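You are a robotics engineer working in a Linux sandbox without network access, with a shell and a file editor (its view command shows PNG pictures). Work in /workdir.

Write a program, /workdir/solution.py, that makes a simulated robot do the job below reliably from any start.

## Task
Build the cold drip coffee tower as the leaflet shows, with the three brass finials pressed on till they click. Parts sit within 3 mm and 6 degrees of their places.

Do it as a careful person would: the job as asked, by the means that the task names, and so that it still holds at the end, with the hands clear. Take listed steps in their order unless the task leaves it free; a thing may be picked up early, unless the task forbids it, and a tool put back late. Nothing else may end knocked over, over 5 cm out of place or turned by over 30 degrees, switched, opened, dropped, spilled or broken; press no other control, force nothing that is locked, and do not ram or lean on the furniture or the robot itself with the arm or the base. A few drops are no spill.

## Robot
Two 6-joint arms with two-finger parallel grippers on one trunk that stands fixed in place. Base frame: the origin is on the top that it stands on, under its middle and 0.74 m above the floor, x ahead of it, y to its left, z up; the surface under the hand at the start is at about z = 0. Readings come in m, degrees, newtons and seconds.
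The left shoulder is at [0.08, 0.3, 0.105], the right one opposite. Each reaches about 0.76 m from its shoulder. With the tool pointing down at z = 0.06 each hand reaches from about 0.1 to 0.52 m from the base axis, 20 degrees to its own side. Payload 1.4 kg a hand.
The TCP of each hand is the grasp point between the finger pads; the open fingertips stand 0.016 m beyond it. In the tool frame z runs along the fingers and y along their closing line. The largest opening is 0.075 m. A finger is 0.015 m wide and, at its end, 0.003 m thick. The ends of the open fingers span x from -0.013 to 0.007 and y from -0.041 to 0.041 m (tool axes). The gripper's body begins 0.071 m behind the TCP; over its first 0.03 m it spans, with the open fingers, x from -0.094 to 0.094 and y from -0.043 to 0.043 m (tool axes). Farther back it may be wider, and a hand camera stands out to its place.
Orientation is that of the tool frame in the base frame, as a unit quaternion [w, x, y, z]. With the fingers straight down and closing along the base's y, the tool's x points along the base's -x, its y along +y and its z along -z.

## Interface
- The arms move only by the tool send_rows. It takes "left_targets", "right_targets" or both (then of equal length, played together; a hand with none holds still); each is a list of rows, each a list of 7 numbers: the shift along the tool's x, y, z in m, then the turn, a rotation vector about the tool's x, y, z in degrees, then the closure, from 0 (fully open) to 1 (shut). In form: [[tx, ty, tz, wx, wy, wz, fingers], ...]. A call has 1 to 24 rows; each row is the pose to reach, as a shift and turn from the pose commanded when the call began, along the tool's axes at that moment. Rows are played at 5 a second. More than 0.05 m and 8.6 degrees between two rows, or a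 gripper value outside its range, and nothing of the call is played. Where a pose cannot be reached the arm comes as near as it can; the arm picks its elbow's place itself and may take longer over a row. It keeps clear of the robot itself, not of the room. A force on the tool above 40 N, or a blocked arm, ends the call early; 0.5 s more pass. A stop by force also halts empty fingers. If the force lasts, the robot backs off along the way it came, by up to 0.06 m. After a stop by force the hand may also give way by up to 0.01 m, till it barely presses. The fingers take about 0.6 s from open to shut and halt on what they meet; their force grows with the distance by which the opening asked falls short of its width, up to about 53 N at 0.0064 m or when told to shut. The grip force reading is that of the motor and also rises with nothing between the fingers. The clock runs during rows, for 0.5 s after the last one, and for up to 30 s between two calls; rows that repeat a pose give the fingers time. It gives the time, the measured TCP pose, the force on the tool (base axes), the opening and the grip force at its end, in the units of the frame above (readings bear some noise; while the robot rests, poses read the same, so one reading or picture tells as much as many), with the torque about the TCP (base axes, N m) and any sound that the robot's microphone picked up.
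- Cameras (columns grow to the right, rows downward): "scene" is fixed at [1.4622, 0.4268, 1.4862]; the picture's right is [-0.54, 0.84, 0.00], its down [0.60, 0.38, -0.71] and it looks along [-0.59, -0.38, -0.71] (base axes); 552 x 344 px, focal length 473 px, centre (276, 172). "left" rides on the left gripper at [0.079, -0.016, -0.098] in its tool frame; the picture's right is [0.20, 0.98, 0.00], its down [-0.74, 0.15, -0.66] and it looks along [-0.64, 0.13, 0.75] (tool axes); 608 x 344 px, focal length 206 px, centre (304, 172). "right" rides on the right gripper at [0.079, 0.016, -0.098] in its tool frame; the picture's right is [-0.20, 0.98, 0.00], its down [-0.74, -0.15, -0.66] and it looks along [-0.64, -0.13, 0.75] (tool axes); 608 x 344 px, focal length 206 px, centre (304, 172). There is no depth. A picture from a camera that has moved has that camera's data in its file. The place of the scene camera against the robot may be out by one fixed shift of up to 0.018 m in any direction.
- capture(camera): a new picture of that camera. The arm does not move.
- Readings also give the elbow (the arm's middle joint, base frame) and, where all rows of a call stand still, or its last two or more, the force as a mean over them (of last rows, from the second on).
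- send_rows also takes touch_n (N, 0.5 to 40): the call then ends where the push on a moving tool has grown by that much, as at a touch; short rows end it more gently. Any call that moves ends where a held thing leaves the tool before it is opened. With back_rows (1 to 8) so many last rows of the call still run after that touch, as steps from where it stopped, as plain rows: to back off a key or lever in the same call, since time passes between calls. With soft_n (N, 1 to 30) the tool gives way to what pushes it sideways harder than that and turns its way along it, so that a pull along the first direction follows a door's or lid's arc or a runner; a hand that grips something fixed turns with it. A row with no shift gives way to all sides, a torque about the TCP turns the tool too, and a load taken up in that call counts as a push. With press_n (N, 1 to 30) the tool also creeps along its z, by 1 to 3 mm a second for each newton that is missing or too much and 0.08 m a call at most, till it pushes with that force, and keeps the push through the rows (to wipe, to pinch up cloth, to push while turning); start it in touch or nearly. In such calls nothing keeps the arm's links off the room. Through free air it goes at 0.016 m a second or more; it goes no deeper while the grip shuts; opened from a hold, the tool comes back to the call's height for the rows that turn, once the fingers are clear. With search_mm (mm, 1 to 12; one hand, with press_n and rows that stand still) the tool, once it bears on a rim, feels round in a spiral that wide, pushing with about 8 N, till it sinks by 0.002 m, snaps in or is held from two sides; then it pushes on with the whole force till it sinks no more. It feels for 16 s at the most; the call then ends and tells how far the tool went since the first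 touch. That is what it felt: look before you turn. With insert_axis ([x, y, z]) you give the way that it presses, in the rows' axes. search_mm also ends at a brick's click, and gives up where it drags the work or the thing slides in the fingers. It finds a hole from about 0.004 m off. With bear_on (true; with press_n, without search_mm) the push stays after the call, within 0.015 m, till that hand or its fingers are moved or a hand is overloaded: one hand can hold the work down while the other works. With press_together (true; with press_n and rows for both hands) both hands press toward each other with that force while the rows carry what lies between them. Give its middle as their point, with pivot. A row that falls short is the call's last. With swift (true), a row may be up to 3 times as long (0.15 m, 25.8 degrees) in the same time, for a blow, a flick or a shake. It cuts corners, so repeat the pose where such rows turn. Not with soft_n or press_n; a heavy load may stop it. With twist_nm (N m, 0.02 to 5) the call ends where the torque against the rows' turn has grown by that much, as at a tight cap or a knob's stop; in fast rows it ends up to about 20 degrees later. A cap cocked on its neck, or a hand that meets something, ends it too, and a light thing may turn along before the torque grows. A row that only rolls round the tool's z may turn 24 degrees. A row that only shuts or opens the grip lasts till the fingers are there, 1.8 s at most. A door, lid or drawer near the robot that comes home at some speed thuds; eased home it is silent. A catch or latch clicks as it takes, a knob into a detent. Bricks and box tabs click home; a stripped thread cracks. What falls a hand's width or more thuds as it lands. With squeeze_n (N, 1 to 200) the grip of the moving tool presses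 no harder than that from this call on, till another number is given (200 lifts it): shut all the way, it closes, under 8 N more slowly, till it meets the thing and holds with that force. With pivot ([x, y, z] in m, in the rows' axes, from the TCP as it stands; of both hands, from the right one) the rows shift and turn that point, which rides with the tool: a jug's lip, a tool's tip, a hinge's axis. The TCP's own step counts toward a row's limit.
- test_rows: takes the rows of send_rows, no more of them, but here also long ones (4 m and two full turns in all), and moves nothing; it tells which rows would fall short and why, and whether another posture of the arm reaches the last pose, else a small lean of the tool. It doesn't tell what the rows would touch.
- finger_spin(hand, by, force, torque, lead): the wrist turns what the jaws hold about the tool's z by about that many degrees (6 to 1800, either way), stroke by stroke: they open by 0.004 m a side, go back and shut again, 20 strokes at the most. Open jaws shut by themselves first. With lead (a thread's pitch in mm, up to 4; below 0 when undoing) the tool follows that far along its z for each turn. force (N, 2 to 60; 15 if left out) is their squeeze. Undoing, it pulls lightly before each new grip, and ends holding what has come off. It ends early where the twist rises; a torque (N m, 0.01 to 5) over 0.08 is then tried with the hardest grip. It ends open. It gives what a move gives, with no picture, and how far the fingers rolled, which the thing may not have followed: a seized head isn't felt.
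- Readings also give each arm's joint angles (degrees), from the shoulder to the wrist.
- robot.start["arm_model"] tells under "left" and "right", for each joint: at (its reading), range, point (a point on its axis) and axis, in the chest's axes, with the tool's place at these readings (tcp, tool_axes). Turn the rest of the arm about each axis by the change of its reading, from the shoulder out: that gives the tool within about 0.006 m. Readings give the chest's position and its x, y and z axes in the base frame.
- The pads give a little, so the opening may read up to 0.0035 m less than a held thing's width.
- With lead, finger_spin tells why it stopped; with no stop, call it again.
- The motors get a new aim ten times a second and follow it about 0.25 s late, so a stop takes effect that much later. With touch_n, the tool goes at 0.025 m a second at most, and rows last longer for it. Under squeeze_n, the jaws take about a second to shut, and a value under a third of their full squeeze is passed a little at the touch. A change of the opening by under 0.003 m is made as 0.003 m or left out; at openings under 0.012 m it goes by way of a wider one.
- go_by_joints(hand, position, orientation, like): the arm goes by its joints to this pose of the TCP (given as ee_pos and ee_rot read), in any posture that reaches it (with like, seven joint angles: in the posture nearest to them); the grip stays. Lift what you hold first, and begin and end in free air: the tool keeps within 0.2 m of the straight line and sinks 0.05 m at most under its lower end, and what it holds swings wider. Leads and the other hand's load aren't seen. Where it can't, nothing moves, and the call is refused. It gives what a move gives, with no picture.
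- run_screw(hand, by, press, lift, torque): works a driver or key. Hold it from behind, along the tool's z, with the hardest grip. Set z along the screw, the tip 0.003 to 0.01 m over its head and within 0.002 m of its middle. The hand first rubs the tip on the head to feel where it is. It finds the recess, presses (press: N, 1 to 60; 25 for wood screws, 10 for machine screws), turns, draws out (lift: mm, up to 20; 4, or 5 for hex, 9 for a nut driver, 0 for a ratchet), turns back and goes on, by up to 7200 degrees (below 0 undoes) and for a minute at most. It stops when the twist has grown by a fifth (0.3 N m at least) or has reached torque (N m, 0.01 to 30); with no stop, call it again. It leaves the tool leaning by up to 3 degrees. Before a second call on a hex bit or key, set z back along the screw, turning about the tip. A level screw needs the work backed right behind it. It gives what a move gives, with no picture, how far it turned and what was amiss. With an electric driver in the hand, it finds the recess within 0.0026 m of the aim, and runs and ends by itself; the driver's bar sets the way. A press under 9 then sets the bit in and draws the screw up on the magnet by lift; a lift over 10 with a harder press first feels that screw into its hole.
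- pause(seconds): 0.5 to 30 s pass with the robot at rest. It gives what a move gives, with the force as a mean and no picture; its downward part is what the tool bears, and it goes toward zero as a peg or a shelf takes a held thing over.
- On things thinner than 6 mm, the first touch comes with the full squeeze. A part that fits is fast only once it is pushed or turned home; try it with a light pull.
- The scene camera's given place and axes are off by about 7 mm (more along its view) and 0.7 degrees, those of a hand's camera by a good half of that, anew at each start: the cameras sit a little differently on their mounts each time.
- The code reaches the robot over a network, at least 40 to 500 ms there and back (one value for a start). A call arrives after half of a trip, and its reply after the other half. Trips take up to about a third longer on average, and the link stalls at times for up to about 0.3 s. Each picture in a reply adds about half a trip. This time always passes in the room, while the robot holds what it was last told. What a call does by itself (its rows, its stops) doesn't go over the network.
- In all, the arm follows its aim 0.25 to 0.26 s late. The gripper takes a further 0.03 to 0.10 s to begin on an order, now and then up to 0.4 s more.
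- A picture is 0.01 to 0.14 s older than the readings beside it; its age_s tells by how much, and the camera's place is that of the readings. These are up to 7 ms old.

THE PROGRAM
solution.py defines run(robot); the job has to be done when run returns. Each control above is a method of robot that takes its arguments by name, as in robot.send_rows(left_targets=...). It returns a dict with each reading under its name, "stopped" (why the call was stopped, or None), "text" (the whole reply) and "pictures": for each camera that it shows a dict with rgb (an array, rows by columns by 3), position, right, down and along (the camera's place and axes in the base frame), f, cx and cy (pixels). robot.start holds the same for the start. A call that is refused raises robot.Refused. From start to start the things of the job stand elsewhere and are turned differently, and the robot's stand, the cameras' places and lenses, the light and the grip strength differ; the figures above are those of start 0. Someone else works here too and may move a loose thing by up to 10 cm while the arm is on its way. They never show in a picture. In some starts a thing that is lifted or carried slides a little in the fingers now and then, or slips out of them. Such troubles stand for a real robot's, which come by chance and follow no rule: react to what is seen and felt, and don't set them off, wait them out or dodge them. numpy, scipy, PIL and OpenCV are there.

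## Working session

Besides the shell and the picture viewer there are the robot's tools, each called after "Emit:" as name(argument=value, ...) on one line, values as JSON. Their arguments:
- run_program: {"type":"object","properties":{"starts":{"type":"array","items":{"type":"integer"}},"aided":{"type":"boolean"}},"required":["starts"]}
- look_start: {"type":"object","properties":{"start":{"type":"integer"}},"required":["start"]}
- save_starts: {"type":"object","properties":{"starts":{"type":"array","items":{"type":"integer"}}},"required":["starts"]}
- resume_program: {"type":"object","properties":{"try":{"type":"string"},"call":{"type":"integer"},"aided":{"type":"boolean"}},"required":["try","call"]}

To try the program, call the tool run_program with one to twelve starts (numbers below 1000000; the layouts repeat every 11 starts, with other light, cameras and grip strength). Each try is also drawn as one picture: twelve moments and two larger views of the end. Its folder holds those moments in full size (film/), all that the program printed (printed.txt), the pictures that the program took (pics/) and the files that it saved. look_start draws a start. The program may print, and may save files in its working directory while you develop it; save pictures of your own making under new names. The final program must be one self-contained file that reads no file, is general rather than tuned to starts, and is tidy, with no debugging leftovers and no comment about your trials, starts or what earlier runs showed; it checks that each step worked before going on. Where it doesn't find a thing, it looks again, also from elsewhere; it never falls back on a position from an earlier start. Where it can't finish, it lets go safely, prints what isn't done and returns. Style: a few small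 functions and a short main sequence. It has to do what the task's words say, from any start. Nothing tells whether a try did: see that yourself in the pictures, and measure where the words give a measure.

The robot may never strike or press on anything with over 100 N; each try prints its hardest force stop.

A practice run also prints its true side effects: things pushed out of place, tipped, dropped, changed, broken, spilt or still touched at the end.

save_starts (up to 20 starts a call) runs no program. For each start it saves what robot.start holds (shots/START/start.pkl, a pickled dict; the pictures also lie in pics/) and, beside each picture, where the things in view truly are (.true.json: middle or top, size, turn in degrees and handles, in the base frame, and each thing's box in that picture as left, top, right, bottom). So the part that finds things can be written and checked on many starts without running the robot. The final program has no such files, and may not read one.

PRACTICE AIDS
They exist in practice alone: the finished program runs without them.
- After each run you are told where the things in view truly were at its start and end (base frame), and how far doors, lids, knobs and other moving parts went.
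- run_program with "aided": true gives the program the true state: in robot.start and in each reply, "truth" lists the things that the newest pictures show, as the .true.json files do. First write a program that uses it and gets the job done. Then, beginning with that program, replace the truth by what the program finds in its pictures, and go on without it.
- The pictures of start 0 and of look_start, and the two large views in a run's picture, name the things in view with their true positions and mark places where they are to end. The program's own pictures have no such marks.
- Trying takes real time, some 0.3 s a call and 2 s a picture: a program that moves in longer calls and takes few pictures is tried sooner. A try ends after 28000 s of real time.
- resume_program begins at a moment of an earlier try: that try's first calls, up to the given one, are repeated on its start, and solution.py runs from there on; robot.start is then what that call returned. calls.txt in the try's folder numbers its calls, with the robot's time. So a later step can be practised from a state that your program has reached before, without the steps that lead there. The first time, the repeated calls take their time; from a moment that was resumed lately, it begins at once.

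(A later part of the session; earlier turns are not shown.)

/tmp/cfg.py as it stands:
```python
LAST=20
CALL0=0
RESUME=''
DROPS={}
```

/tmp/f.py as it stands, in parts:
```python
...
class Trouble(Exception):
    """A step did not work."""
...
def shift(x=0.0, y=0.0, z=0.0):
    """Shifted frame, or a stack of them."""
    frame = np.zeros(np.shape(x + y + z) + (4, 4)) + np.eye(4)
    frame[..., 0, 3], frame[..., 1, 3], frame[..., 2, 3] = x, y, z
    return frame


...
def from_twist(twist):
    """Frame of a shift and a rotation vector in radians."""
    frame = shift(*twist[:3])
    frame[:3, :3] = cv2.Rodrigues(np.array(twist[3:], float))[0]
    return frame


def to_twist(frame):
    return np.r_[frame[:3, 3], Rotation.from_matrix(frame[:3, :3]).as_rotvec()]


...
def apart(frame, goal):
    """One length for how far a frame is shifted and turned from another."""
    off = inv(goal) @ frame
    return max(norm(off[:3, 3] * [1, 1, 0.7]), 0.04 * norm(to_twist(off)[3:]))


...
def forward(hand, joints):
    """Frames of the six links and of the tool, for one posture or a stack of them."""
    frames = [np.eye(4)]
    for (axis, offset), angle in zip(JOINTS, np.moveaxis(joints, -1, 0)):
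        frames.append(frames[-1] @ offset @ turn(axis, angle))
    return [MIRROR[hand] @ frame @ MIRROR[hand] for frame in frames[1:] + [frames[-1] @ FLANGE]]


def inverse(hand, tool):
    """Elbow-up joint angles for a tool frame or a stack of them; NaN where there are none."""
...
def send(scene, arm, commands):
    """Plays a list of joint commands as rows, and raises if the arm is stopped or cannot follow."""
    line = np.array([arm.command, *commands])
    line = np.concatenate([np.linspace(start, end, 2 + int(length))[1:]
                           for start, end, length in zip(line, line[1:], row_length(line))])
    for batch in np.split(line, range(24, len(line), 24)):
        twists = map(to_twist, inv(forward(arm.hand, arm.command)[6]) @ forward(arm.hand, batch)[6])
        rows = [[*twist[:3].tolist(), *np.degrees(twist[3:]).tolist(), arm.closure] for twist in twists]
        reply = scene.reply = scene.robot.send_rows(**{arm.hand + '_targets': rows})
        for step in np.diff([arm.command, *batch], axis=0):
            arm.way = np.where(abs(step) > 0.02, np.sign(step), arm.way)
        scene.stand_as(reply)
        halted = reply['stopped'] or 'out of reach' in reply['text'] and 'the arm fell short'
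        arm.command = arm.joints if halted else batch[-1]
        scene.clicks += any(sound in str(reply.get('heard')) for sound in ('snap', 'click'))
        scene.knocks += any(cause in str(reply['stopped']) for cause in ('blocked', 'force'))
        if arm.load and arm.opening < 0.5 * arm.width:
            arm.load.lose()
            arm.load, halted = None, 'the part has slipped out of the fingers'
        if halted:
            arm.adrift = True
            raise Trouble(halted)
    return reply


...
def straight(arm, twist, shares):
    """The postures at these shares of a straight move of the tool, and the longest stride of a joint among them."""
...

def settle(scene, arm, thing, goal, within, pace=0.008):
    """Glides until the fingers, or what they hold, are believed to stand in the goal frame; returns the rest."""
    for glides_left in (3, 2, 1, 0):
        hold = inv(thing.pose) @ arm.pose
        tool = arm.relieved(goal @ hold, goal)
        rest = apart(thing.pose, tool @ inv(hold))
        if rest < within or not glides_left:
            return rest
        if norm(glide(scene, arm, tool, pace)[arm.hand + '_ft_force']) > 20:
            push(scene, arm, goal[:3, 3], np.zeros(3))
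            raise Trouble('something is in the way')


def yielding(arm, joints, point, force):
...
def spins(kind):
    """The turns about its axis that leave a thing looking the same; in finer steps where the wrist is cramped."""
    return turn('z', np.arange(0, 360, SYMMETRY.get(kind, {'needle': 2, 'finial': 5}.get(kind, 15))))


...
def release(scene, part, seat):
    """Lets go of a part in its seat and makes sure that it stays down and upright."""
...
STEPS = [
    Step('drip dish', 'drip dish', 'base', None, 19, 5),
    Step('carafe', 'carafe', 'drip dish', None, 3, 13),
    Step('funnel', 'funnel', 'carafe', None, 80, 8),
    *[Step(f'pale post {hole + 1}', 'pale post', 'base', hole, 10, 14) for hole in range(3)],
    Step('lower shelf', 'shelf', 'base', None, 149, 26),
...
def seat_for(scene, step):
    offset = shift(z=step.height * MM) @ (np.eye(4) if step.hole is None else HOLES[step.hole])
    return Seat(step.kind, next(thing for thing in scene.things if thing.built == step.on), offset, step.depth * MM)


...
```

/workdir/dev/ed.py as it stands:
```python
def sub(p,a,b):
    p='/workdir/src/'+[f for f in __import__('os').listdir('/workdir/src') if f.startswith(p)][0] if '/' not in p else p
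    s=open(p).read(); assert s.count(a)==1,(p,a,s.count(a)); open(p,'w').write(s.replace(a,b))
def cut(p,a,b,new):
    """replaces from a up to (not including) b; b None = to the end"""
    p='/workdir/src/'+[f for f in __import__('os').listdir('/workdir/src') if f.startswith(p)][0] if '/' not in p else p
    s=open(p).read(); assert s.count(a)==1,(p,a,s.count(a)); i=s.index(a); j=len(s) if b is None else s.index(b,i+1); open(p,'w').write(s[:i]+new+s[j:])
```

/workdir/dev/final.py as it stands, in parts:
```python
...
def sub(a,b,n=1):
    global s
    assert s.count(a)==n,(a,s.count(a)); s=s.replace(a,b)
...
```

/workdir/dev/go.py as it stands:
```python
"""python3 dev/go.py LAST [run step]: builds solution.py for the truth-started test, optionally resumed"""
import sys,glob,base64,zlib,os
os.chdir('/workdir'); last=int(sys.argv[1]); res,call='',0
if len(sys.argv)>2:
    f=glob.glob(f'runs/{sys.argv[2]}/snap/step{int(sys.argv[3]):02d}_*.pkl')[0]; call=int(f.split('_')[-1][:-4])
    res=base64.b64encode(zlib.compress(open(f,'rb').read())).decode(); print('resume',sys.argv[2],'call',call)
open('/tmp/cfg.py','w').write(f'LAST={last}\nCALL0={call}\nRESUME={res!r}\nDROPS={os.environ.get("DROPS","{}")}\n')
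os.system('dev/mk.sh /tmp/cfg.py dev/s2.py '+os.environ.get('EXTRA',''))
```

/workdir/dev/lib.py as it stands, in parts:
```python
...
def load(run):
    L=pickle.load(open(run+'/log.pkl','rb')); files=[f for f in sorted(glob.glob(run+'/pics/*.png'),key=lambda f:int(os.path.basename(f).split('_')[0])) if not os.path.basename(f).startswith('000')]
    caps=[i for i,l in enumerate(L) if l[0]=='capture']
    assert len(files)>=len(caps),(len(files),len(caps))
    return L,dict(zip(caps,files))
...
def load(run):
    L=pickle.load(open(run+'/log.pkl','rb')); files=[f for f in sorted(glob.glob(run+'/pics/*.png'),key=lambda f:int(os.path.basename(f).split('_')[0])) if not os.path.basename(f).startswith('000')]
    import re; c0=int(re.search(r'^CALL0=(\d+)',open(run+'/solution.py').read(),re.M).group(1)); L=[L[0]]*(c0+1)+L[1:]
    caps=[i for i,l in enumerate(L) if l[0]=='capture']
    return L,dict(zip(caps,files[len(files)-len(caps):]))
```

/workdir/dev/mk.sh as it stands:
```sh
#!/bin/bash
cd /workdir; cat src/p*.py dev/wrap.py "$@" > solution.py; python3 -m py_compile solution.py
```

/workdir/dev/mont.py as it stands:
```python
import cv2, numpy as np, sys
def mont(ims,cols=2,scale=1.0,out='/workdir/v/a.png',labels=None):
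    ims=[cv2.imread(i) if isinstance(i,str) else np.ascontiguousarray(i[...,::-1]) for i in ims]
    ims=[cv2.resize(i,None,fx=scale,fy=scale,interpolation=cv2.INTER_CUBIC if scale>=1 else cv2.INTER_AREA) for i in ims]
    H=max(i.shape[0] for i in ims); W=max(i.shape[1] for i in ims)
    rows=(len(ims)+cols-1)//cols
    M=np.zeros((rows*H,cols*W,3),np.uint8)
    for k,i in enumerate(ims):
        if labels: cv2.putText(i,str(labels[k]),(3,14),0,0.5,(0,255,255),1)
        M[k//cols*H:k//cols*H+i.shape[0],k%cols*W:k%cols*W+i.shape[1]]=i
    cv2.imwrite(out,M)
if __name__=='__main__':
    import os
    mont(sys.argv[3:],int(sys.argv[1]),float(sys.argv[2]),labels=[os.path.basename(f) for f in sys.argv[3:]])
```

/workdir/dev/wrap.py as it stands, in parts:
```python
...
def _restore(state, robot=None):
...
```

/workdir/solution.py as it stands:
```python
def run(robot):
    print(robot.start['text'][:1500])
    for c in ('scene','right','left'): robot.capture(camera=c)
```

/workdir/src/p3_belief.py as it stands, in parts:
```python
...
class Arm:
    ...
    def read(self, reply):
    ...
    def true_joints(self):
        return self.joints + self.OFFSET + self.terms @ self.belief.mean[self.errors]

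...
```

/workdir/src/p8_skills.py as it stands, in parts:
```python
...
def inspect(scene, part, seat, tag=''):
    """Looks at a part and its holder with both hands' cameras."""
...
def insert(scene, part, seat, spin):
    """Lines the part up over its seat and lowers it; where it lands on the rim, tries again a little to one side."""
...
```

```bash
cd /workdir; cat > /tmp/q3.py <<'EOF'
import sys; sys.path.insert(0,'/workdir/dev')
from lib import *
from lib import _restore
import re
def J(r,h): return np.array(r[h+'_joint angles'])[[0,1,3,4,5,6]]
def scan(run,C0=None,c0=0):
    L=pickle.load(open(run+'/log.pkl','rb')); E=[]
    for h in ('right','left'):
        C=forward(h,J(L[0][2],h) if C0 is None else C0[h])[6]
        for n,(name,kw,r) in enumerate(L):
            if name=='go_by_joints' and kw['hand']==h: C=forward(h,J(r,h))[6]
            if name!='send_rows' or h+'_targets' not in kw: continue
            rows=kw[h+'_targets']; row=rows[-1]; R=forward(h,J(r,h))[6]
            C=C@from_twist(np.r_[row[:3],np.radians(row[3:6])])
            d=(R-C)[:3,3]*1000; a=np.degrees(norm(Rotation.from_matrix(R[:3,:3]@C[:3,:3].T).as_rotvec()))
            st=str(r['stopped'])
            if (r['stopped'] is None or 'row %d '%len(rows) in st) and len(rows)>8 and norm(r[h+'_ft_force'])<9: E.append((round(norm(d),1),round(a,1),h,n+c0,len(rows),d.round(0),st[:60]))
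            if r['stopped'] or ('out of reach' in r['text'] and 'the arm fell short' in r['text']): C=R
    E.sort(key=lambda e:-e[0]); print(run,len(E),'top',[e[:2] for e in E[:6]], 'maxturn',max(e[1] for e in E))
    for e in E[:3]:
        if e[0]>11: print('     ',e)
for run in sorted(glob.glob('runs/04[059]*')):
    if os.path.exists(run+'/log.pkl') and re.search(r'^CALL0=0$',open(run+'/solution.py').read(),8): scan(run)
sc=_restore(pickle.load(open(glob.glob('runs/049_start100/snap/step19*')[0],'rb')))
for run in ('052','053','056'): scan('runs/%s_start100'%run,{h:a.command for h,a in sc.arms.items()},884)
EOF
OMP_NUM_THREADS=1 python3 /tmp/q3.py 2>&1 | cut -c1-200
```

```text
runs/045_start85 121 top [(np.float64(9.6), np.float64(1.6)), (np.float64(8.8), np.float64(2.1)), (np.float64(5.4), np.float64(1.0)), (np.float64(5.3), np.float64(0.9)), (np.float64(5.2), np.float64(1
runs/045_start86 132 top [(np.float64(7.9), np.float64(1.5)), (np.float64(6.6), np.float64(1.9)), (np.float64(5.2), np.float64(1.5)), (np.float64(5.2), np.float64(1.5)), (np.float64(4.9), np.float64(0
runs/045_start87 117 top [(np.float64(9.2), np.float64(2.0)), (np.float64(9.2), np.float64(1.5)), (np.float64(7.3), np.float64(1.1)), (np.float64(6.6), np.float64(0.9)), (np.float64(6.5), np.float64(1
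runs/045_start88 120 top [(np.float64(7.6), np.float64(1.2)), (np.float64(6.5), np.float64(1.7)), (np.float64(4.2), np.float64(1.1)), (np.float64(4.2), np.float64(0.4)), (np.float64(3.9), np.float64(0
runs/045_start89 147 top [(np.float64(19.3), np.float64(6.4)), (np.float64(9.4), np.float64(2.4)), (np.float64(7.4), np.float64(1.3)), (np.float64(6.9), np.float64(1.6)), (np.float64(6.6), np.float64(
      (np.float64(19.3), np.float64(6.4), 'right', 841, 12, array([-2., -6., 18.]), 'None')
runs/045_start90 141 top [(np.float64(7.6), np.float64(1.3)), (np.float64(6.7), np.float64(1.8)), (np.float64(6.7), np.float64(0.7)), (np.float64(6.6), np.float64(0.9)), (np.float64(6.6), np.float64(1
runs/045_start91 124 top [(np.float64(9.0), np.float64(2.2)), (np.float64(8.0), np.float64(1.3)), (np.float64(6.4), np.float64(1.3)), (np.float64(5.9), np.float64(1.4)), (np.float64(5.6), np.float64(1
runs/045_start92 130 top [(np.float64(7.8), np.float64(1.5)), (np.float64(6.8), np.float64(2.2)), (np.float64(5.0), np.float64(0.4)), (np.float64(4.8), np.float64(0.4)), (np.float64(3.9), np.float64(0
runs/049_start100 158 top [(np.float64(14.8), np.float64(3.5)), (np.float64(11.9), np.float64(2.9)), (np.float64(11.8), np.float64(2.8)), (np.float64(9.2), np.float64(2.6)), (np.float64(9.2), np.float
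      (np.float64(14.8), np.float64(3.5), 'right', 12, 11, array([-0., -8., 12.]), 'None')
      (np.float64(11.9), np.float64(2.9), 'right', 834, 21, array([ -5.,  -4., -10.]), 'None')
      (np.float64(11.8), np.float64(2.8), 'right', 11, 24, array([ 3., -8.,  8.]), 'None')
runs/052_start100 13 top [(np.float64(9.3), np.float64(1.4)), (np.float64(7.5), np.float64(0.6)), (np.float64(6.7), np.float64(0.3)), (np.float64(6.2), np.float64(0.2)), (np.float64(5.8), np.float64(1
runs/053_start100 109 top [(np.float64(17.6), np.float64(2.1)), (np.float64(15.7), np.float64(2.3)), (np.float64(15.5), np.float64(2.0)), (np.float64(14.3), np.float64(2.2)), (np.float64(14.0), np.flo
      (np.float64(17.6), np.float64(2.1), 'right', 1088, 24, array([-2.,  7., 16.]), 'None')
      (np.float64(15.7), np.float64(2.3), 'right', 985, 24, array([-0.,  7., 14.]), 'None')
      (np.float64(15.5), np.float64(2.0), 'right', 1105, 24, array([-1., 13.,  9.]), 'None')
runs/056_start100 81 top [(np.float64(27.1), np.float64(8.9)), (np.float64(16.6), np.float64(0.3)), (np.float64(9.9), np.float64(1.2)), (np.float64(9.8), np.float64(1.4)), (np.float64(9.3), np.float64
      (np.float64(27.1), np.float64(8.9), 'right', 1111, 18, array([ 1., -4., 27.]), 'None')
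      (np.float64(16.6), np.float64(0.3), 'right', 937, 24, array([  4.,  -3., -16.]), 'stopped in row 24 (right hand): the arm was blocked; the com')
```

```bash
cd /workdir; cat > /tmp/q4.py <<'EOF'
import sys; sys.path.insert(0,'/workdir/dev')
from lib import *
from lib import _restore
def J(r,h='right'): return np.array(r[h+'_joint angles'])[[0,1,3,4,5,6]]
run,c0,snap,calls=sys.argv[1],int(sys.argv[2]),sys.argv[3],list(map(int,sys.argv[4:]))
L=pickle.load(open(f'runs/{run}/log.pkl','rb'))
a=_restore(pickle.load(open(f'runs/{run}/snap/{snap}.pkl','rb'))).arms['right']; print('cmd',a.command.round(1),'read',a.joints,'true',a.true_joints.round(1))
C=forward('right',a.command)[6]
for c in calls:
    name,kw,r=L[c-c0]
    if 'right_targets' not in kw: print(c,name,list(kw)); continue
    T=np.array([C@from_twist(np.r_[x[:3],np.radians(x[3:6])]) for x in kw['right_targets']]); C=T[-1]
    print('call',c,r['time_s'],r['stopped'],[l for l in r['text'].split('\n') if 'short' in l or 'heard' in l or 'reach' in l])
    for j,t in zip(inverse('right',T),T): print('   ',j.round(1),(t[:3,3]*1000).round(0))
    print('  ->',J(r),(np.array(r['right_ee_pos'])*1000).round(0),r['right_ft_force'],r['right_ft_torque'])
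EOF
python3 /tmp/q4.py 056_start100 884 1110_left 1111 1112 1113
```

```text
cmd [ 72.1 -12.4  29.   85.6 162.   16.5] read [ 73.1 -10.9  26.   88.7 163.2  17.4] true [ 74.2 -11.2  25.8  95.1 163.8  18. ]
call 1111 2308.0 None []
    [ 71.2 -13.4  31.4  84.1 161.1  16.1] [ 239. -250.  543.]
    [ 70.5 -14.3  33.1  83.1 160.3  16. ] [ 240. -250.  541.]
    [ 69.8 -15.1  34.7  82.2 159.5  15.8] [ 240. -250.  540.]
    [ 69.  -15.8  36.1  81.3 158.8  15.6] [ 241. -250.  539.]
    [ 68.3 -16.4  37.4  80.5 158.   15.5] [ 241. -251.  538.]
    [ 67.6 -17.   38.6  79.8 157.2  15.3] [ 242. -251.  536.]
    [ 66.8 -17.5  39.7  79.1 156.5  15.2] [ 242. -251.  535.]
    [ 66.1 -18.1  40.7  78.5 155.7  15. ] [ 243. -251.  534.]
    [ 65.3 -18.6  41.7  77.9 154.9  14.9] [ 243. -251.  533.]
    [ 64.6 -19.   42.7  77.3 154.2  14.8] [ 244. -251.  531.]
    [ 63.9 -19.5  43.6  76.8 153.4  14.7] [ 244. -251.  530.]
    [ 63.1 -19.9  44.5  76.3 152.6  14.6] [ 245. -251.  529.]
    [ 62.4 -20.3  45.3  75.8 151.8  14.4] [ 245. -252.  528.]
    [ 61.6 -20.7  46.1  75.3 151.1  14.3] [ 246. -252.  527.]
    [ 60.9 -21.1  46.9  74.9 150.3  14.2] [ 246. -252.  525.]
    [ 60.2 -21.5  47.7  74.4 149.5  14.1] [ 247. -252.  524.]
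    [ 60.2 -21.5  47.7  74.4 149.5  14.1] [ 247. -252.  524.]
    [ 60.2 -21.5  47.7  74.4 149.5  14.1] [ 247. -252.  524.]
  -> [ 60.1 -22.7  47.9  65.6 150.7  12.9] [ 247. -256.  551.] [-1.1, 0.8, 3.2] [0.04, -0.12, -0.06]
call 1112 2310.8 None []
    [ 60.5 -20.8  46.8  76.3 149.8  14.6] [ 246. -251.  521.]
    [ 60.7 -20.5  46.3  77.9 149.9  14.9] [ 246. -252.  518.]
    [ 60.9 -20.1  45.9  79.5 149.9  15.1] [ 245. -252.  515.]
    [ 61.  -19.8  45.4  81.1 149.9  15.4] [ 244. -252.  511.]
    [ 61.2 -19.4  45.   82.6 150.   15.7] [ 244. -253.  508.]
    [ 61.3 -19.1  44.6  84.1 150.   16. ] [ 243. -253.  505.]
    [ 61.4 -18.7  44.2  85.6 150.   16.3] [ 242. -253.  502.]
    [ 61.6 -18.4  43.9  87.1 150.   16.6] [ 242. -254.  499.]
    [ 61.6 -18.4  43.9  87.1 150.   16.6] [ 242. -254.  499.]
    [ 61.6 -18.4  43.9  87.1 150.   16.6] [ 242. -254.  499.]
  -> [ 61.2 -18.7  42.9  84.7 148.6  17.5] [ 241. -251.  508.] [-0.1, -0.4, 2.2] [0.13, -0.02, 0.04]
call 1113 2312.2 None []
    [ 61.7 -19.   44.6  84.8 150.7  15.7] [ 243. -255.  504.]
    [ 61.7 -19.4  45.1  82.5 151.4  15. ] [ 244. -255.  509.]
    [ 61.7 -19.9  45.8  80.1 152.1  14.1] [ 245. -256.  514.]
  -> [ 61.  -20.1  46.9  79.  151.4  13.2] [ 247. -254.  514.] [1.0, -0.2, -3.4] [-0.01, -0.05, -0.02]
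```

```bash
cd /workdir; cat runs/050_start100/printed.txt | cut -c1-200; cat /tmp/ex3.py /tmp/ex4.py | head -60
```

```text
needle: out of reach
needle: out of reach
needle: out of reach
enough
cpu 9 real 862
_hover=hover
def hover(scene,part,seat,spin):
    if seat.holder.kind=='rack': return _hover(scene,part,seat,spin)
    if scene.failures==0: _hover(scene,part,seat,spin)
    raise Trouble('test refusal')
_eh=empty_hand
def empty_hand(scene,step):
    for t in scene.things: t.stocked=None
    for t,(k,o) in zip(scene.things[-len(STOCK):],STOCK): t.stocked=o
    _eh(scene,step)
def insert(scene,part,seat,spin):
    arm=scene.worker; np.set_printoptions(precision=1)
    def rep(tag): say(tag,'cmd',arm.command,'lag',arm.command-arm.joints,'tcp lag',1000*(forward('right',arm.command)[6]-forward('right',arm.joints)[6])[:3,3],arm.reply['right_ft_force'],arm.reply['time_s'])
    glide(scene,arm,shift(z=0.003)@arm.pose); rep('up')
    c0=arm.command.copy(); goal=seat.pose@shift(z=seat.depth+0.016)@spin
    tool=arm.relieved(goal@inv(part.pose)@arm.pose,goal); c1=c0+arm.reach(tool)-arm.true_joints
    c1=np.clip(c1,LIMITS[0]+0.1,LIMITS[1]-0.1)
    for n in (24,12,6,3):
        for a,b in ((c0,c1),(c1,c0)):
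            send(scene,arm,np.linspace(a,b,n+1)[1:]); rep(f'move {n}')
            for k in range(3): send(scene,arm,[b]); rep('   wait')
    for k in range(8):
        d=RANDOM.normal(0,0.0012,3); glide(scene,arm,shift(*d)@arm.pose); rep('tiny')
        send(scene,arm,[arm.command]*2); rep('   wait')
    raise _Enough()
```

```bash
cd /workdir; cut -c1-200 runs/050_start100/say.txt | head -70
```

```text
[884 0s 680r] STEP needle
[886 1630s 683r] choose needle [85.      1.1959  0.3394] [ 0.1177 -0.6913  0.0039] 3
[890 1640s 687r] pick [ nan 0.66] [  1.4  -0.   42.7  12.4  -5.3 -11.5]
[893 1643s 689r] pick [ nan 0.85] [ 3.7  0.7 13.9  2.8  0.1 -4.1]
[898 1649s 691r] closed 0.0187 [ 0.4 -1.5 -2.2 -4.1  0.4  6.3]
[900 1653s 693r] rise 29.4 0.8 [0.7, 0.5, -3.1]
[902 1655s 694r] lifted 0.0187 0.64 [ 1.4  0.1 -0.3  0.   5.  -2.1]
[907 1669s 705r] hover [ nan 0.66 0.79 0.43] [  7.4   4.9 133.5] 4.6 sd [0.8 3.5 1.7] lag [ 0.8  0.3 -0.7  0.2  0.6  0.5]
[908 1672s 706r] up cmd [ 72.2 -12.1  28.2  87.5 164.7  21.8] lag [ 0.3 -0.4 -0.5 -0.7  0.7 -0.4] tcp lag [-1.2 -4.5  3.6] [2.4, 0.4, 1.2] 1672.2
[909 1678s 709r] move 24 cmd [ 72.9 -23.1  45.4  79.8 164.4  27. ] lag [-2.2 -1.8  2.6 -4.4 -2.1 -2.8] tcp lag [ 0.5 -2.5  2.3] [1.1, -0.3, -2.6] 1677.9
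[910 1679s 709r]    wait cmd [ 72.9 -23.1  45.4  79.8 164.4  27. ] lag [-2.3 -1.7  2.9 -5.1 -2.2 -2.8] tcp lag [ 1.1 -0.   2.8] [-0.5, 0.0, 1.6] 1678.9
[911 1680s 710r]    wait cmd [ 72.9 -23.1  45.4  79.8 164.4  27. ] lag [-2.3 -1.7  2.9 -5.1 -2.2 -2.8] tcp lag [ 1.1 -0.   2.8] [-0.3, -0.3, 3.1] 1679.9
[912 1681s 710r]    wait cmd [ 72.9 -23.1  45.4  79.8 164.4  27. ] lag [-2.3 -1.7  2.9 -5.1 -2.2 -2.8] tcp lag [ 1.1 -0.   2.8] [-0.3, -0.1, 2.5] 1681.0
[913 1687s 713r] move 24 cmd [ 72.2 -12.1  28.2  87.5 164.7  21.8] lag [-0.2  1.  -2.7  1.8 -0.2  1. ] tcp lag [-0.7 -1.8  1.2] [-0.2, 0.6, -5.0] 1686.7
[914 1688s 714r]    wait cmd [ 72.2 -12.1  28.2  87.5 164.7  21.8] lag [-0.2  0.8 -2.2  1.6 -0.2  0.9] tcp lag [-0.6 -1.6  0.7] [0.3, 0.2, -3.6] 1687.7
[915 1689s 714r]    wait cmd [ 72.2 -12.1  28.2  87.5 164.7  21.8] lag [-0.2  0.8 -2.2  1.6 -0.2  0.9] tcp lag [-0.6 -1.6  0.7] [0.7, 0.7, -4.7] 1688.8
[916 1690s 714r]    wait cmd [ 72.2 -12.1  28.2  87.5 164.7  21.8] lag [-0.2  0.8 -2.1  1.6 -0.2  0.9] tcp lag [-0.6 -1.3  0.4] [-0.1, -0.1, -3.4] 1689.8
[917 1693s 716r] move 12 cmd [ 72.9 -23.1  45.4  79.8 164.4  27. ] lag [-1.2  0.6 -2.1  1.5 -1.8 -0.1] tcp lag [-1.  -2.4  1.3] [0.0, 2.0, -3.1] 1693.2
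[918 1694s 717r]    wait cmd [ 72.9 -23.1  45.4  79.8 164.4  27. ] lag [-0.8 -0.3  0.8 -2.9 -0.4 -1.4] tcp lag [1.3 1.4 4. ] [-0.3, 0.0, 2.9] 1694.2
[919 1695s 717r]    wait cmd [ 72.9 -23.1  45.4  79.8 164.4  27. ] lag [-0.8 -0.3  0.8 -2.8 -0.6 -1.4] tcp lag [1.2 1.8 3.7] [-0.8, -1.0, 3.2] 1695.2
[920 1696s 718r]    wait cmd [ 72.9 -23.1  45.4  79.8 164.4  27. ] lag [-0.8 -0.3  0.8 -2.8 -0.6 -1.4] tcp lag [1.2 1.8 3.7] [1.2, 0.0, 2.4] 1696.3
[921 1700s 719r] move 12 cmd [ 72.2 -12.1  28.2  87.5 164.7  21.8] lag [-0.1  0.2  0.5 -0.7  0.4  0.3] tcp lag [1.4 3.  0.4] [-0.7, -1.6, 2.6] 1699.5
[922 1700s 720r]    wait cmd [ 72.2 -12.1  28.2  87.5 164.7  21.8] lag [-0.1  0.2  0.1 -0.7  0.2  0.2] tcp lag [1.  2.3 1.1] [1.0, -0.9, 1.5] 1700.5
[923 1702s 720r]    wait cmd [ 72.2 -12.1  28.2  87.5 164.7  21.8] lag [-0.1  0.2  0.1 -0.7  0.2  0.2] tcp lag [1.  2.3 1.1] [0.2, -1.5, 1.6] 1701.5
[924 1703s 721r]    wait cmd [ 72.2 -12.1  28.2  87.5 164.7  21.8] lag [-0.1  0.2  0.1 -0.7  0.2  0.2] tcp lag [1.  2.3 1.1] [0.2, -0.6, 1.8] 1702.6
[925 1705s 723r] move 6 cmd [ 72.9 -23.1  45.4  79.8 164.4  27. ] lag [ 0.8  2.  -1.5  5.1  0.4  1.1] tcp lag [ 1.   6.4 -8.7] [-1.2, -1.1, 0.3] 1704.6
[926 1706s 725r]    wait cmd [ 72.9 -23.1  45.4  79.8 164.4  27. ] lag [ 0.1  1.  -2.7  2.2 -0.4  0.7] tcp lag [-1.3 -1.6  2. ] [-0.2, 0.7, -6.1] 1705.6
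[927 1707s 725r]    wait cmd [ 72.9 -23.1  45.4  79.8 164.4  27. ] lag [ 0.5  1.  -2.3  1.7  0.2  0.7] tcp lag [-0.8 -0.4  2.3] [-0.4, 0.4, -3.6] 1706.6
[928 1708s 725r]    wait cmd [ 72.9 -23.1  45.4  79.8 164.4  27. ] lag [ 0.5  1.  -2.1  1.7  0.2  0.7] tcp lag [-0.7  0.2  1.7] [-0.1, 1.1, -4.3] 1707.7
[929 1710s 726r] move 6 cmd [ 72.2 -12.1  28.2  87.5 164.7  21.8] lag [ 0.8 -1.   0.8 -1.7  1.3  0.6] tcp lag [-1.2 -3.1  4. ] [1.7, 0.6, 2.2] 1709.7
[930 1711s 727r]    wait cmd [ 72.2 -12.1  28.2  87.5 164.7  21.8] lag [ 0.5 -0.9  2.1 -2.4  1.2 -0.2] tcp lag [0.8 1.  2.3] [0.5, -0.7, 2.4] 1710.8
[931 1712s 727r]    wait cmd [ 72.2 -12.1  28.2  87.5 164.7  21.8] lag [ 0.2 -0.9  1.7 -2.4  0.4 -0.2] tcp lag [0.4 1.2 2.6] [0.9, -0.5, 3.3] 1711.8
[932 1713s 728r]    wait cmd [ 72.2 -12.1  28.2  87.5 164.7  21.8] lag [ 0.2 -0.9  1.7 -2.4  0.4 -0.2] tcp lag [0.4 1.2 2.6] [1.5, -0.3, 2.9] 1712.9
[933 1714s 730r] move 3 cmd [ 72.9 -23.1  45.4  79.8 164.4  27. ] lag [ 1.6  1.7 -1.3  5.   1.2  0.9] tcp lag [ 0.4  4.9 -8.5] [-1.6, -0.1, -0.9] 1714.4
[934 1715s 731r]    wait cmd [ 72.9 -23.1  45.4  79.8 164.4  27. ] lag [ 1.8  0.8 -2.5  1.9  1.2  1.1] tcp lag [-2.  -1.2  3.3] [-1.4, 0.8, -6.4] 1715.4
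[935 1716s 733r]    wait cmd [ 72.9 -23.1  45.4  79.8 164.4  27. ] lag [ 1.7  0.5 -2.3  1.7  1.4  1.1] tcp lag [-2.4 -3.4  3.6] [1.0, 1.4, -6.2] 1716.4
[936 1718s 734r]    wait cmd [ 72.9 -23.1  45.4  79.8 164.4  27. ] lag [ 2.2  0.4 -1.8  1.7  1.9  1.1] tcp lag [-2.3 -2.5  2.5] [-0.7, 0.5, -4.1] 1717.5
[937 1719s 734r] move 3 cmd [ 72.2 -12.1  28.2  87.5 164.7  21.8] lag [ 0.7 -0.7  0.1 -0.5  1.4  1.5] tcp lag [-1.5 -4.4  2.8] [0.7, 0.3, -0.6] 1719.1
[938 1720s 735r]    wait cmd [ 72.2 -12.1  28.2  87.5 164.7  21.8] lag [ 1.3  0.6 -0.1  0.1  2.   0.9] tcp lag [0.8 3.4 0.6] [0.8, -1.0, 2.2] 1720.2
[939 1721s 735r]    wait cmd [ 72.2 -12.1  28.2  87.5 164.7  21.8] lag [ 0.9  0.5 -0.4  0.1  1.2  0.9] tcp lag [0.4 2.8 0.9] [1.7, -1.2, 2.1] 1721.2
[940 1722s 736r]    wait cmd [ 72.2 -12.1  28.2  87.5 164.7  21.8] lag [ 0.9  0.5 -0.4  0.1  1.1  0.9] tcp lag [0.4 3.1 0.8] [0.8, 0.1, 1.1] 1722.2
[941 1723s 736r] tiny cmd [ 71.3 -13.6  30.8  85.1 163.6  20.7] lag [-0.5 -0.1 -0.4 -0.9 -0.7 -0.2] tcp lag [-0.  -0.6  2.6] [-1.3, -0.3, -5.9] 1723.2
[942 1724s 737r]    wait cmd [ 71.3 -13.6  30.8  85.1 163.6  20.7] lag [-0.5 -0.3  0.  -0.9 -0.7 -0.2] tcp lag [-0.1 -0.9  1.9] [-1.9, -0.3, -6.0] 1724.5
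[942 1724s 737r] TROUBLE needle out of reach 
[949 1746s 750r] hover [nan 0.7 0.8 0.7] [  2.7  -5.6 124.5] 9.4 sd [0.6 2.5 0.7] lag [-2.3  0.8 -1.5  1.2 -2.3 -1.4]
[950 1749s 751r] up cmd [-45.1 -14.7  29.6  86.6  18.  -28.7] lag [-1.1 -1.4  2.2 -2.4 -2.  -0.5] tcp lag [-1.6  2.4  3.6] [0.6, 0.9, 2.4] 1748.8
[951 1754s 753r] move 24 cmd [-47.8 -15.6  36.4  83.1  14.  -24.7] lag [ 0.5 -0.9  1.8 -3.1  0.5  1.2] tcp lag [ 1.8 -1.2  2.5] [-1.1, -1.5, 1.0] 1754.4
[952 1756s 754r]    wait cmd [-47.8 -15.6  36.4  83.1  14.  -24.7] lag [ 0.5 -0.8  1.3 -2.3  0.5  0.8] tcp lag [ 0.7 -0.1  2.1] [-0.3, 0.2, -3.6] 1755.6
[953 1757s 754r]    wait cmd [-47.8 -15.6  36.4  83.1  14.  -24.7] lag [ 0.5 -0.8  1.3 -2.3  0.5  0.8] tcp lag [ 0.7 -0.1  2.1] [-0.4, 0.0, -3.0] 1756.6
[954 1758s 755r]    wait cmd [-47.8 -15.6  36.4  83.1  14.  -24.7] lag [ 0.5 -0.8  1.3 -2.3  0.5  0.8] tcp lag [ 0.7 -0.1  2.1] [-0.6, -0.4, -3.1] 1757.7
[955 1763s 758r] move 24 cmd [-45.1 -14.7  29.6  86.6  18.  -28.7] lag [-0.8  1.  -2.6  2.3 -0.7 -1.4] tcp lag [-2.2  1.   0.7] [0.7, -0.7, -4.7] 1763.3
[956 1764s 758r]    wait cmd [-45.1 -14.7  29.6  86.6  18.  -28.7] lag [-0.7  1.  -2.5  2.3 -0.8 -1.4] tcp lag [-2.1  1.4  0.4] [0.4, -0.5, -3.9] 1764.3
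[957 1765s 758r]    wait cmd [-45.1 -14.7  29.6  86.6  18.  -28.7] lag [-0.7  1.  -2.5  2.3 -0.8 -1.4] tcp lag [-2.1  1.4  0.4] [0.7, -0.1, -4.0] 1765.3
[958 1766s 759r]    wait cmd [-45.1 -14.7  29.6  86.6  18.  -28.7] lag [-0.7  1.  -2.5  2.3 -0.8 -1.4] tcp lag [-2.1  1.4  0.4] [-0.5, -0.5, -3.5] 1766.4
[959 1770s 760r] move 12 cmd [-47.8 -15.6  36.4  83.1  14.  -24.7] lag [-0.7 -0.8  1.1 -1.  -0.9  0.1] tcp lag [-1.3  1.   1. ] [1.2, 0.6, -0.6] 1769.6
[960 1771s 761r]    wait cmd [-47.8 -15.6  36.4  83.1  14.  -24.7] lag [-0.7 -0.6  1.1 -1.3 -0.9  0. ] tcp lag [-0.  -0.4  1.4] [-0.7, 0.0, 1.5] 1770.6
[961 1772s 761r]    wait cmd [-47.8 -15.6  36.4  83.1  14.  -24.7] lag [-0.7 -0.6  1.1 -1.3 -0.9  0. ] tcp lag [-0.  -0.4  1.4] [-1.5, -0.2, 1.5] 1771.6
[962 1773s 762r]    wait cmd [-47.8 -15.6  36.4  83.1  14.  -24.7] lag [-0.7 -0.6  1.1 -1.3 -0.9  0. ] tcp lag [-0.  -0.4  1.4] [-1.2, -0.7, 2.0] 1772.7
[963 1776s 764r] move 12 cmd [-45.1 -14.7  29.6  86.6  18.  -28.7] lag [ 0.5  1.4 -2.4  0.8  0.5 -0.4] tcp lag [ 1.5 -1.5  2.3] [-0.7, -0.7, -0.1] 1776.1
[964 1777s 764r]    wait cmd [-45.1 -14.7  29.6  86.6  18.  -28.7] lag [ 0.4  1.3 -2.6  0.8  0.6 -0.4] tcp lag [ 0.7 -1.1  2.9] [0.1, -0.9, -5.0] 1777.1
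[965 1778s 764r]    wait cmd [-45.1 -14.7  29.6  86.6  18.  -28.7] lag [ 0.4  1.3 -2.6  0.8  0.5 -0.4] tcp lag [ 0.6 -0.8  2.9] [0.1, -1.2, -6.2] 1778.2
[966 1779s 765r]    wait cmd [-45.1 -14.7  29.6  86.6  18.  -28.7] lag [ 0.4  1.3 -2.5  0.8  0.5 -0.4] tcp lag [ 0.9 -1.1  2.7] [-0.2, -0.2, -4.2] 1779.2
[967 1781s 766r] move 6 cmd [-47.8 -15.6  36.4  83.1  14.  -24.7] lag [-0.5  0.2 -0.8  0.8 -0.7 -1. ] tcp lag [-1.2  0.9  0.9] [0.6, -0.6, -5.3] 1781.4
[968 1782s 766r]    wait cmd [-47.8 -15.6  36.4  83.1  14.  -24.7] lag [-0.6  0.1 -0.7  1.1 -0.8 -1.3] tcp lag [-1.7  1.2  0.2] [0.5, 0.1, -3.5] 1782.4
[969 1783s 767r]    wait cmd [-47.8 -15.6  36.4  83.1  14.  -24.7] lag [-0.6  0.1 -0.7  1.1 -0.8 -1.3] tcp lag [-1.7  1.2  0.2] [-0.8, -0.7, -3.0] 1783.4
[970 1784s 767r]    wait cmd [-47.8 -15.6  36.4  83.1  14.  -24.7] lag [-0.6  0.1 -0.7  1.1 -0.8 -1.3] tcp lag [-1.7  1.2  0.2] [0.6, -0.1, -3.0] 1784.4
[971 1786s 768r] move 6 cmd [-45.1 -14.7  29.6  86.6  18.  -28.7] lag [-2.1  2.3 -4.   3.1 -2.  -2.6] tcp lag [ 1.2 -3.3  1.6] [-0.6, -0.3, -3.6] 1786.4
[972 1788s 769r]    wait cmd [-45.1 -14.7  29.6  86.6  18.  -28.7] lag [-1.8  1.  -2.   1.8 -1.8 -1.4] tcp lag [-0.7 -0.8  0.8] [-0.1, -1.1, 2.2] 1787.5
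[973 1788s 770r]    wait cmd [-45.1 -14.7  29.6  86.6  18.  -28.7] lag [-1.8  1.  -2.   1.8 -1.8 -1.4] tcp lag [-0.7 -0.8  0.8] [0.8, -0.5, 1.7] 1788.5
[974 1790s 770r]    wait cmd [-45.1 -14.7  29.6  86.6  18.  -28.7] lag [-1.7  1.  -2.   1.8 -1.8 -1.4] tcp lag [-0.8 -0.5  0.8] [0.2, 0.4, 1.2] 1789.6
```

```bash
cd /workdir; cat > /tmp/e.py <<'EOF'
exec(open('/workdir/dev/ed.py').read())
sub('p6',"for cause in ('blocked', 'force'))","for cause in ('outside', 'force'))")
sub('p6',"""            raise Trouble('something is in the way')
""","""            raise Trouble('something is in the way')
        come_to_rest(scene, arm)
""")
sub('p6',"def settle(",'''def come_to_rest(scene, arm):
    """Waits while the tool is far from its command, as it can be for a moment when the elbow is nearly straight."""
    for _ in range(3):
        commanded, read = forward(arm.hand, np.array([arm.command, arm.joints]))[6]
        if apart(read, commanded) > 0.006:
            say('resting', round(1000 * apart(read, commanded), 1), (arm.command - arm.joints).round(1))
            send(scene, arm, [arm.command] * 3)


def settle(''')
EOF
python3 /tmp/e.py; python3 dev/final.py /tmp/f.py
cat > /tmp/ex7.py <<'EOF'
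def assemble(scene):
    arm = scene.worker; part = arm.load; seat = seat_for(scene, STEPS[-1])
    spins_ = spins('needle'); spin = min(spins_, key=lambda s: norm(to_twist(inv(seat.pose @ s) @ part.pose)[3:]))
    insert(scene, part, seat, spin); release(scene, part, seat); return []
EOF
cp runs/056_start100/snap/1110_left.pkl runs/056_start100/snap/step30_1110.pkl; EXTRA=/tmp/ex7.py python3 dev/go.py 20 056_start100 30
```

```text
unused top set()
unused attrs set() set()
2008 lines; over 130: [] over 120: 0
resume 056_start100 call 1110
```

Emit:
resume_program(try="056_start100", call=1110)

```text
start 100: the program ran to its end; ended at 2312 s after 2 calls; force stops 0; side effects: none; picture: runs/057_start100/film.png
truly, at the start (base frame, m): tower base middle [0.219, -0.272, 0.012], turned 81.0 degrees; drip dish middle [0.428, -0.171, 0.008], turned 99.0 degrees; small carafe middle [0.303, -0.104, 0.044], turned 74.0 degrees; white funnel middle [0.204, -0.096, 0.012], turned 115.0 degrees; pale post middle [0.241, -0.617, 0.091], turned 99.0 degrees; dark post middle [0.249, -0.667, 0.091], turned 99.0 degrees; pale post middle [0.191, -0.625, 0.091], turned 99.0 degrees; dark post middle [0.199, -0.675, 0.091], turned 99.0 degrees; pale post middle [0.142, -0.633, 0.091], turned 99.0 degrees; dark post middle [0.15, -0.683, 0.091], turned 99.0 degrees; tower shelf middle [0.403, -0.516, 0.006], turned 101.0 degrees; tower shelf middle [0.165, -0.475, 0.006], turned 93.0 degrees; coffee cylinder middle [0.436, 0.003, 0.048], turned 103.0 degrees; steel filter middle [0.335, 0.007, 0.031], turned 76.0 degrees; red spreader middle [0.189, 0.018, 0.01], turned 89.0 degrees; water globe middle [0.397, 0.11, 0.049], turned 104.0 degrees
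truly, at the end (base frame, m): tower base middle [0.254, -0.258, 0.012], turned 59.0 degrees; drip dish middle [0.268, -0.266, 0.027], turned 90.0 degrees; small carafe middle [0.268, -0.267, 0.066], turned 44.0 degrees; pale post middle [0.211, -0.232, 0.093], turned 166.0 degrees; dark post middle [0.267, -0.335, 0.23], turned -106.0 degrees; pale post middle [0.328, -0.235, 0.093], turned 164.0 degrees; dark post middle [0.329, -0.235, 0.23], turned -121.0 degrees; pale post middle [0.267, -0.335, 0.093], turned -105.0 degrees; dark post middle [0.211, -0.231, 0.23], turned -92.0 degrees; tower shelf middle [0.268, -0.284, 0.282], turned 178.0 degrees; tower shelf middle [0.254, -0.258, 0.155], turned 58.0 degrees; coffee cylinder middle [0.268, -0.268, 0.189], turned 71.0 degrees; steel filter middle [0.27, -0.267, 0.196], turned 46.0 degrees; red spreader middle [0.269, -0.268, 0.239], turned 29.0 degrees; water globe middle [0.269, -0.267, 0.321], turned 59.0 degrees; globe lid middle [0.269, -0.266, 0.372], turned -17.0 degrees
CRASH Trouble('the part has slipped out of the fingers')
cpu 1 real 228
```

```bash
cd /workdir; cut -c1-200 runs/057_start100/say.txt | head -8;  python3 - <<'EOF'
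import pickle
L=pickle.load(open('runs/057_start100/log.pkl','rb'))
for n,kw,r in L[:2]: print(n,r.get('time_s'),r.get('right_joint angles'),r.get('right_opening'),r.get('stopped'))
EOF
```

```text
[1111 2311s 228r] Traceback (most recent call last):
  File "solution.py", line 2116, in run
    print('undone',assemble(scene))
                   ~~~~~~~~^^^^^^^
  File "solution.py", line 2125, in assemble
    insert(scene, part, seat, spin); release(scene, part, seat); return []
    ~~~~~~^^^^^^^^^^^^^^^^^^^^^^^^^
  File "solution.py", line 1766, in insert
start 2305.4 [73.3, -12.2, 0.0, 28.4, 86.4, 163.3, 16.9] 0.0 None
send_rows 2311.3 [71.0, -25.2, 0.0, 55.8, 70.3, 160.7, 14.9] 0.0 None
```

```bash
cd /workdir; cat > /tmp/ex7.py <<'EOF'
GRIPS['needle'] = GRIPS['needle']._replace(tilts=(83,))
_insert = insert
def insert(scene, part, seat, spin):
    if DEV.setdefault('rounds', 0) < 4:
        DEV['rounds'] += 1
        settle(scene, scene.worker, part, seat.pose @ shift(z=seat.depth + 0.004) @ spin, 0.0008)
        inspect(scene, part, seat, 'near')
        raise Trouble('again')
    _insert(scene, part, seat, spin)
_glide = glide
def glide(scene, arm, tool, pace=0.008):
    r = _glide(scene, arm, tool, pace)
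    say('   glided', (1000 * (arm.pose - tool)[:3, 3]).round(1), arm.joints, (arm.command - arm.joints).round(1)); return r
EOF
EXTRA=/tmp/ex7.py python3 dev/go.py 20 049_start100 19
```

```text
resume 049_start100 call 884
```

Emit:
resume_program(try="049_start100", call=884)

```text
start 100: the program ran to its end; ended at 2080 s after 212 calls; force stops 0; side effects: none; picture: runs/058_start100/film.png
truly, at the start (base frame, m): tower base middle [0.219, -0.272, 0.012], turned 81.0 degrees; drip dish middle [0.428, -0.171, 0.008], turned 99.0 degrees; small carafe middle [0.303, -0.104, 0.044], turned 74.0 degrees; white funnel middle [0.204, -0.096, 0.012], turned 115.0 degrees; pale post middle [0.241, -0.617, 0.091], turned 99.0 degrees; dark post middle [0.249, -0.667, 0.091], turned 99.0 degrees; pale post middle [0.191, -0.625, 0.091], turned 99.0 degrees; dark post middle [0.199, -0.675, 0.091], turned 99.0 degrees; pale post middle [0.142, -0.633, 0.091], turned 99.0 degrees; dark post middle [0.15, -0.683, 0.091], turned 99.0 degrees; tower shelf middle [0.403, -0.516, 0.006], turned 101.0 degrees; tower shelf middle [0.165, -0.475, 0.006], turned 93.0 degrees; coffee cylinder middle [0.436, 0.003, 0.048], turned 103.0 degrees; steel filter middle [0.335, 0.007, 0.031], turned 76.0 degrees; red spreader middle [0.189, 0.018, 0.01], turned 89.0 degrees; water globe middle [0.397, 0.11, 0.049], turned 104.0 degrees
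truly, at the end (base frame, m): tower base middle [0.254, -0.259, 0.012], turned 59.0 degrees; drip dish middle [0.268, -0.266, 0.027], turned 90.0 degrees; small carafe middle [0.268, -0.267, 0.066], turned 44.0 degrees; pale post middle [0.211, -0.232, 0.093], turned 166.0 degrees; dark post middle [0.267, -0.335, 0.23], turned -106.0 degrees; pale post middle [0.328, -0.235, 0.093], turned 164.0 degrees; dark post middle [0.329, -0.235, 0.23], turned -121.0 degrees; pale post middle [0.267, -0.335, 0.093], turned -105.0 degrees; dark post middle [0.211, -0.231, 0.23], turned -92.0 degrees; tower shelf middle [0.268, -0.285, 0.282], turned 178.0 degrees; tower shelf middle [0.254, -0.258, 0.155], turned 58.0 degrees; coffee cylinder middle [0.268, -0.268, 0.189], turned 71.0 degrees; steel filter middle [0.27, -0.267, 0.196], turned 46.0 degrees; red spreader middle [0.269, -0.268, 0.239], turned 29.0 degrees; water globe middle [0.269, -0.268, 0.321], turned 58.0 degrees; globe lid middle [0.269, -0.27, 0.372], turned -1.0 degrees
needle: the needle has slid in the fingers
needle: again
needle: again
needle: again
needle: again
undone []
cpu 45 real 405
```

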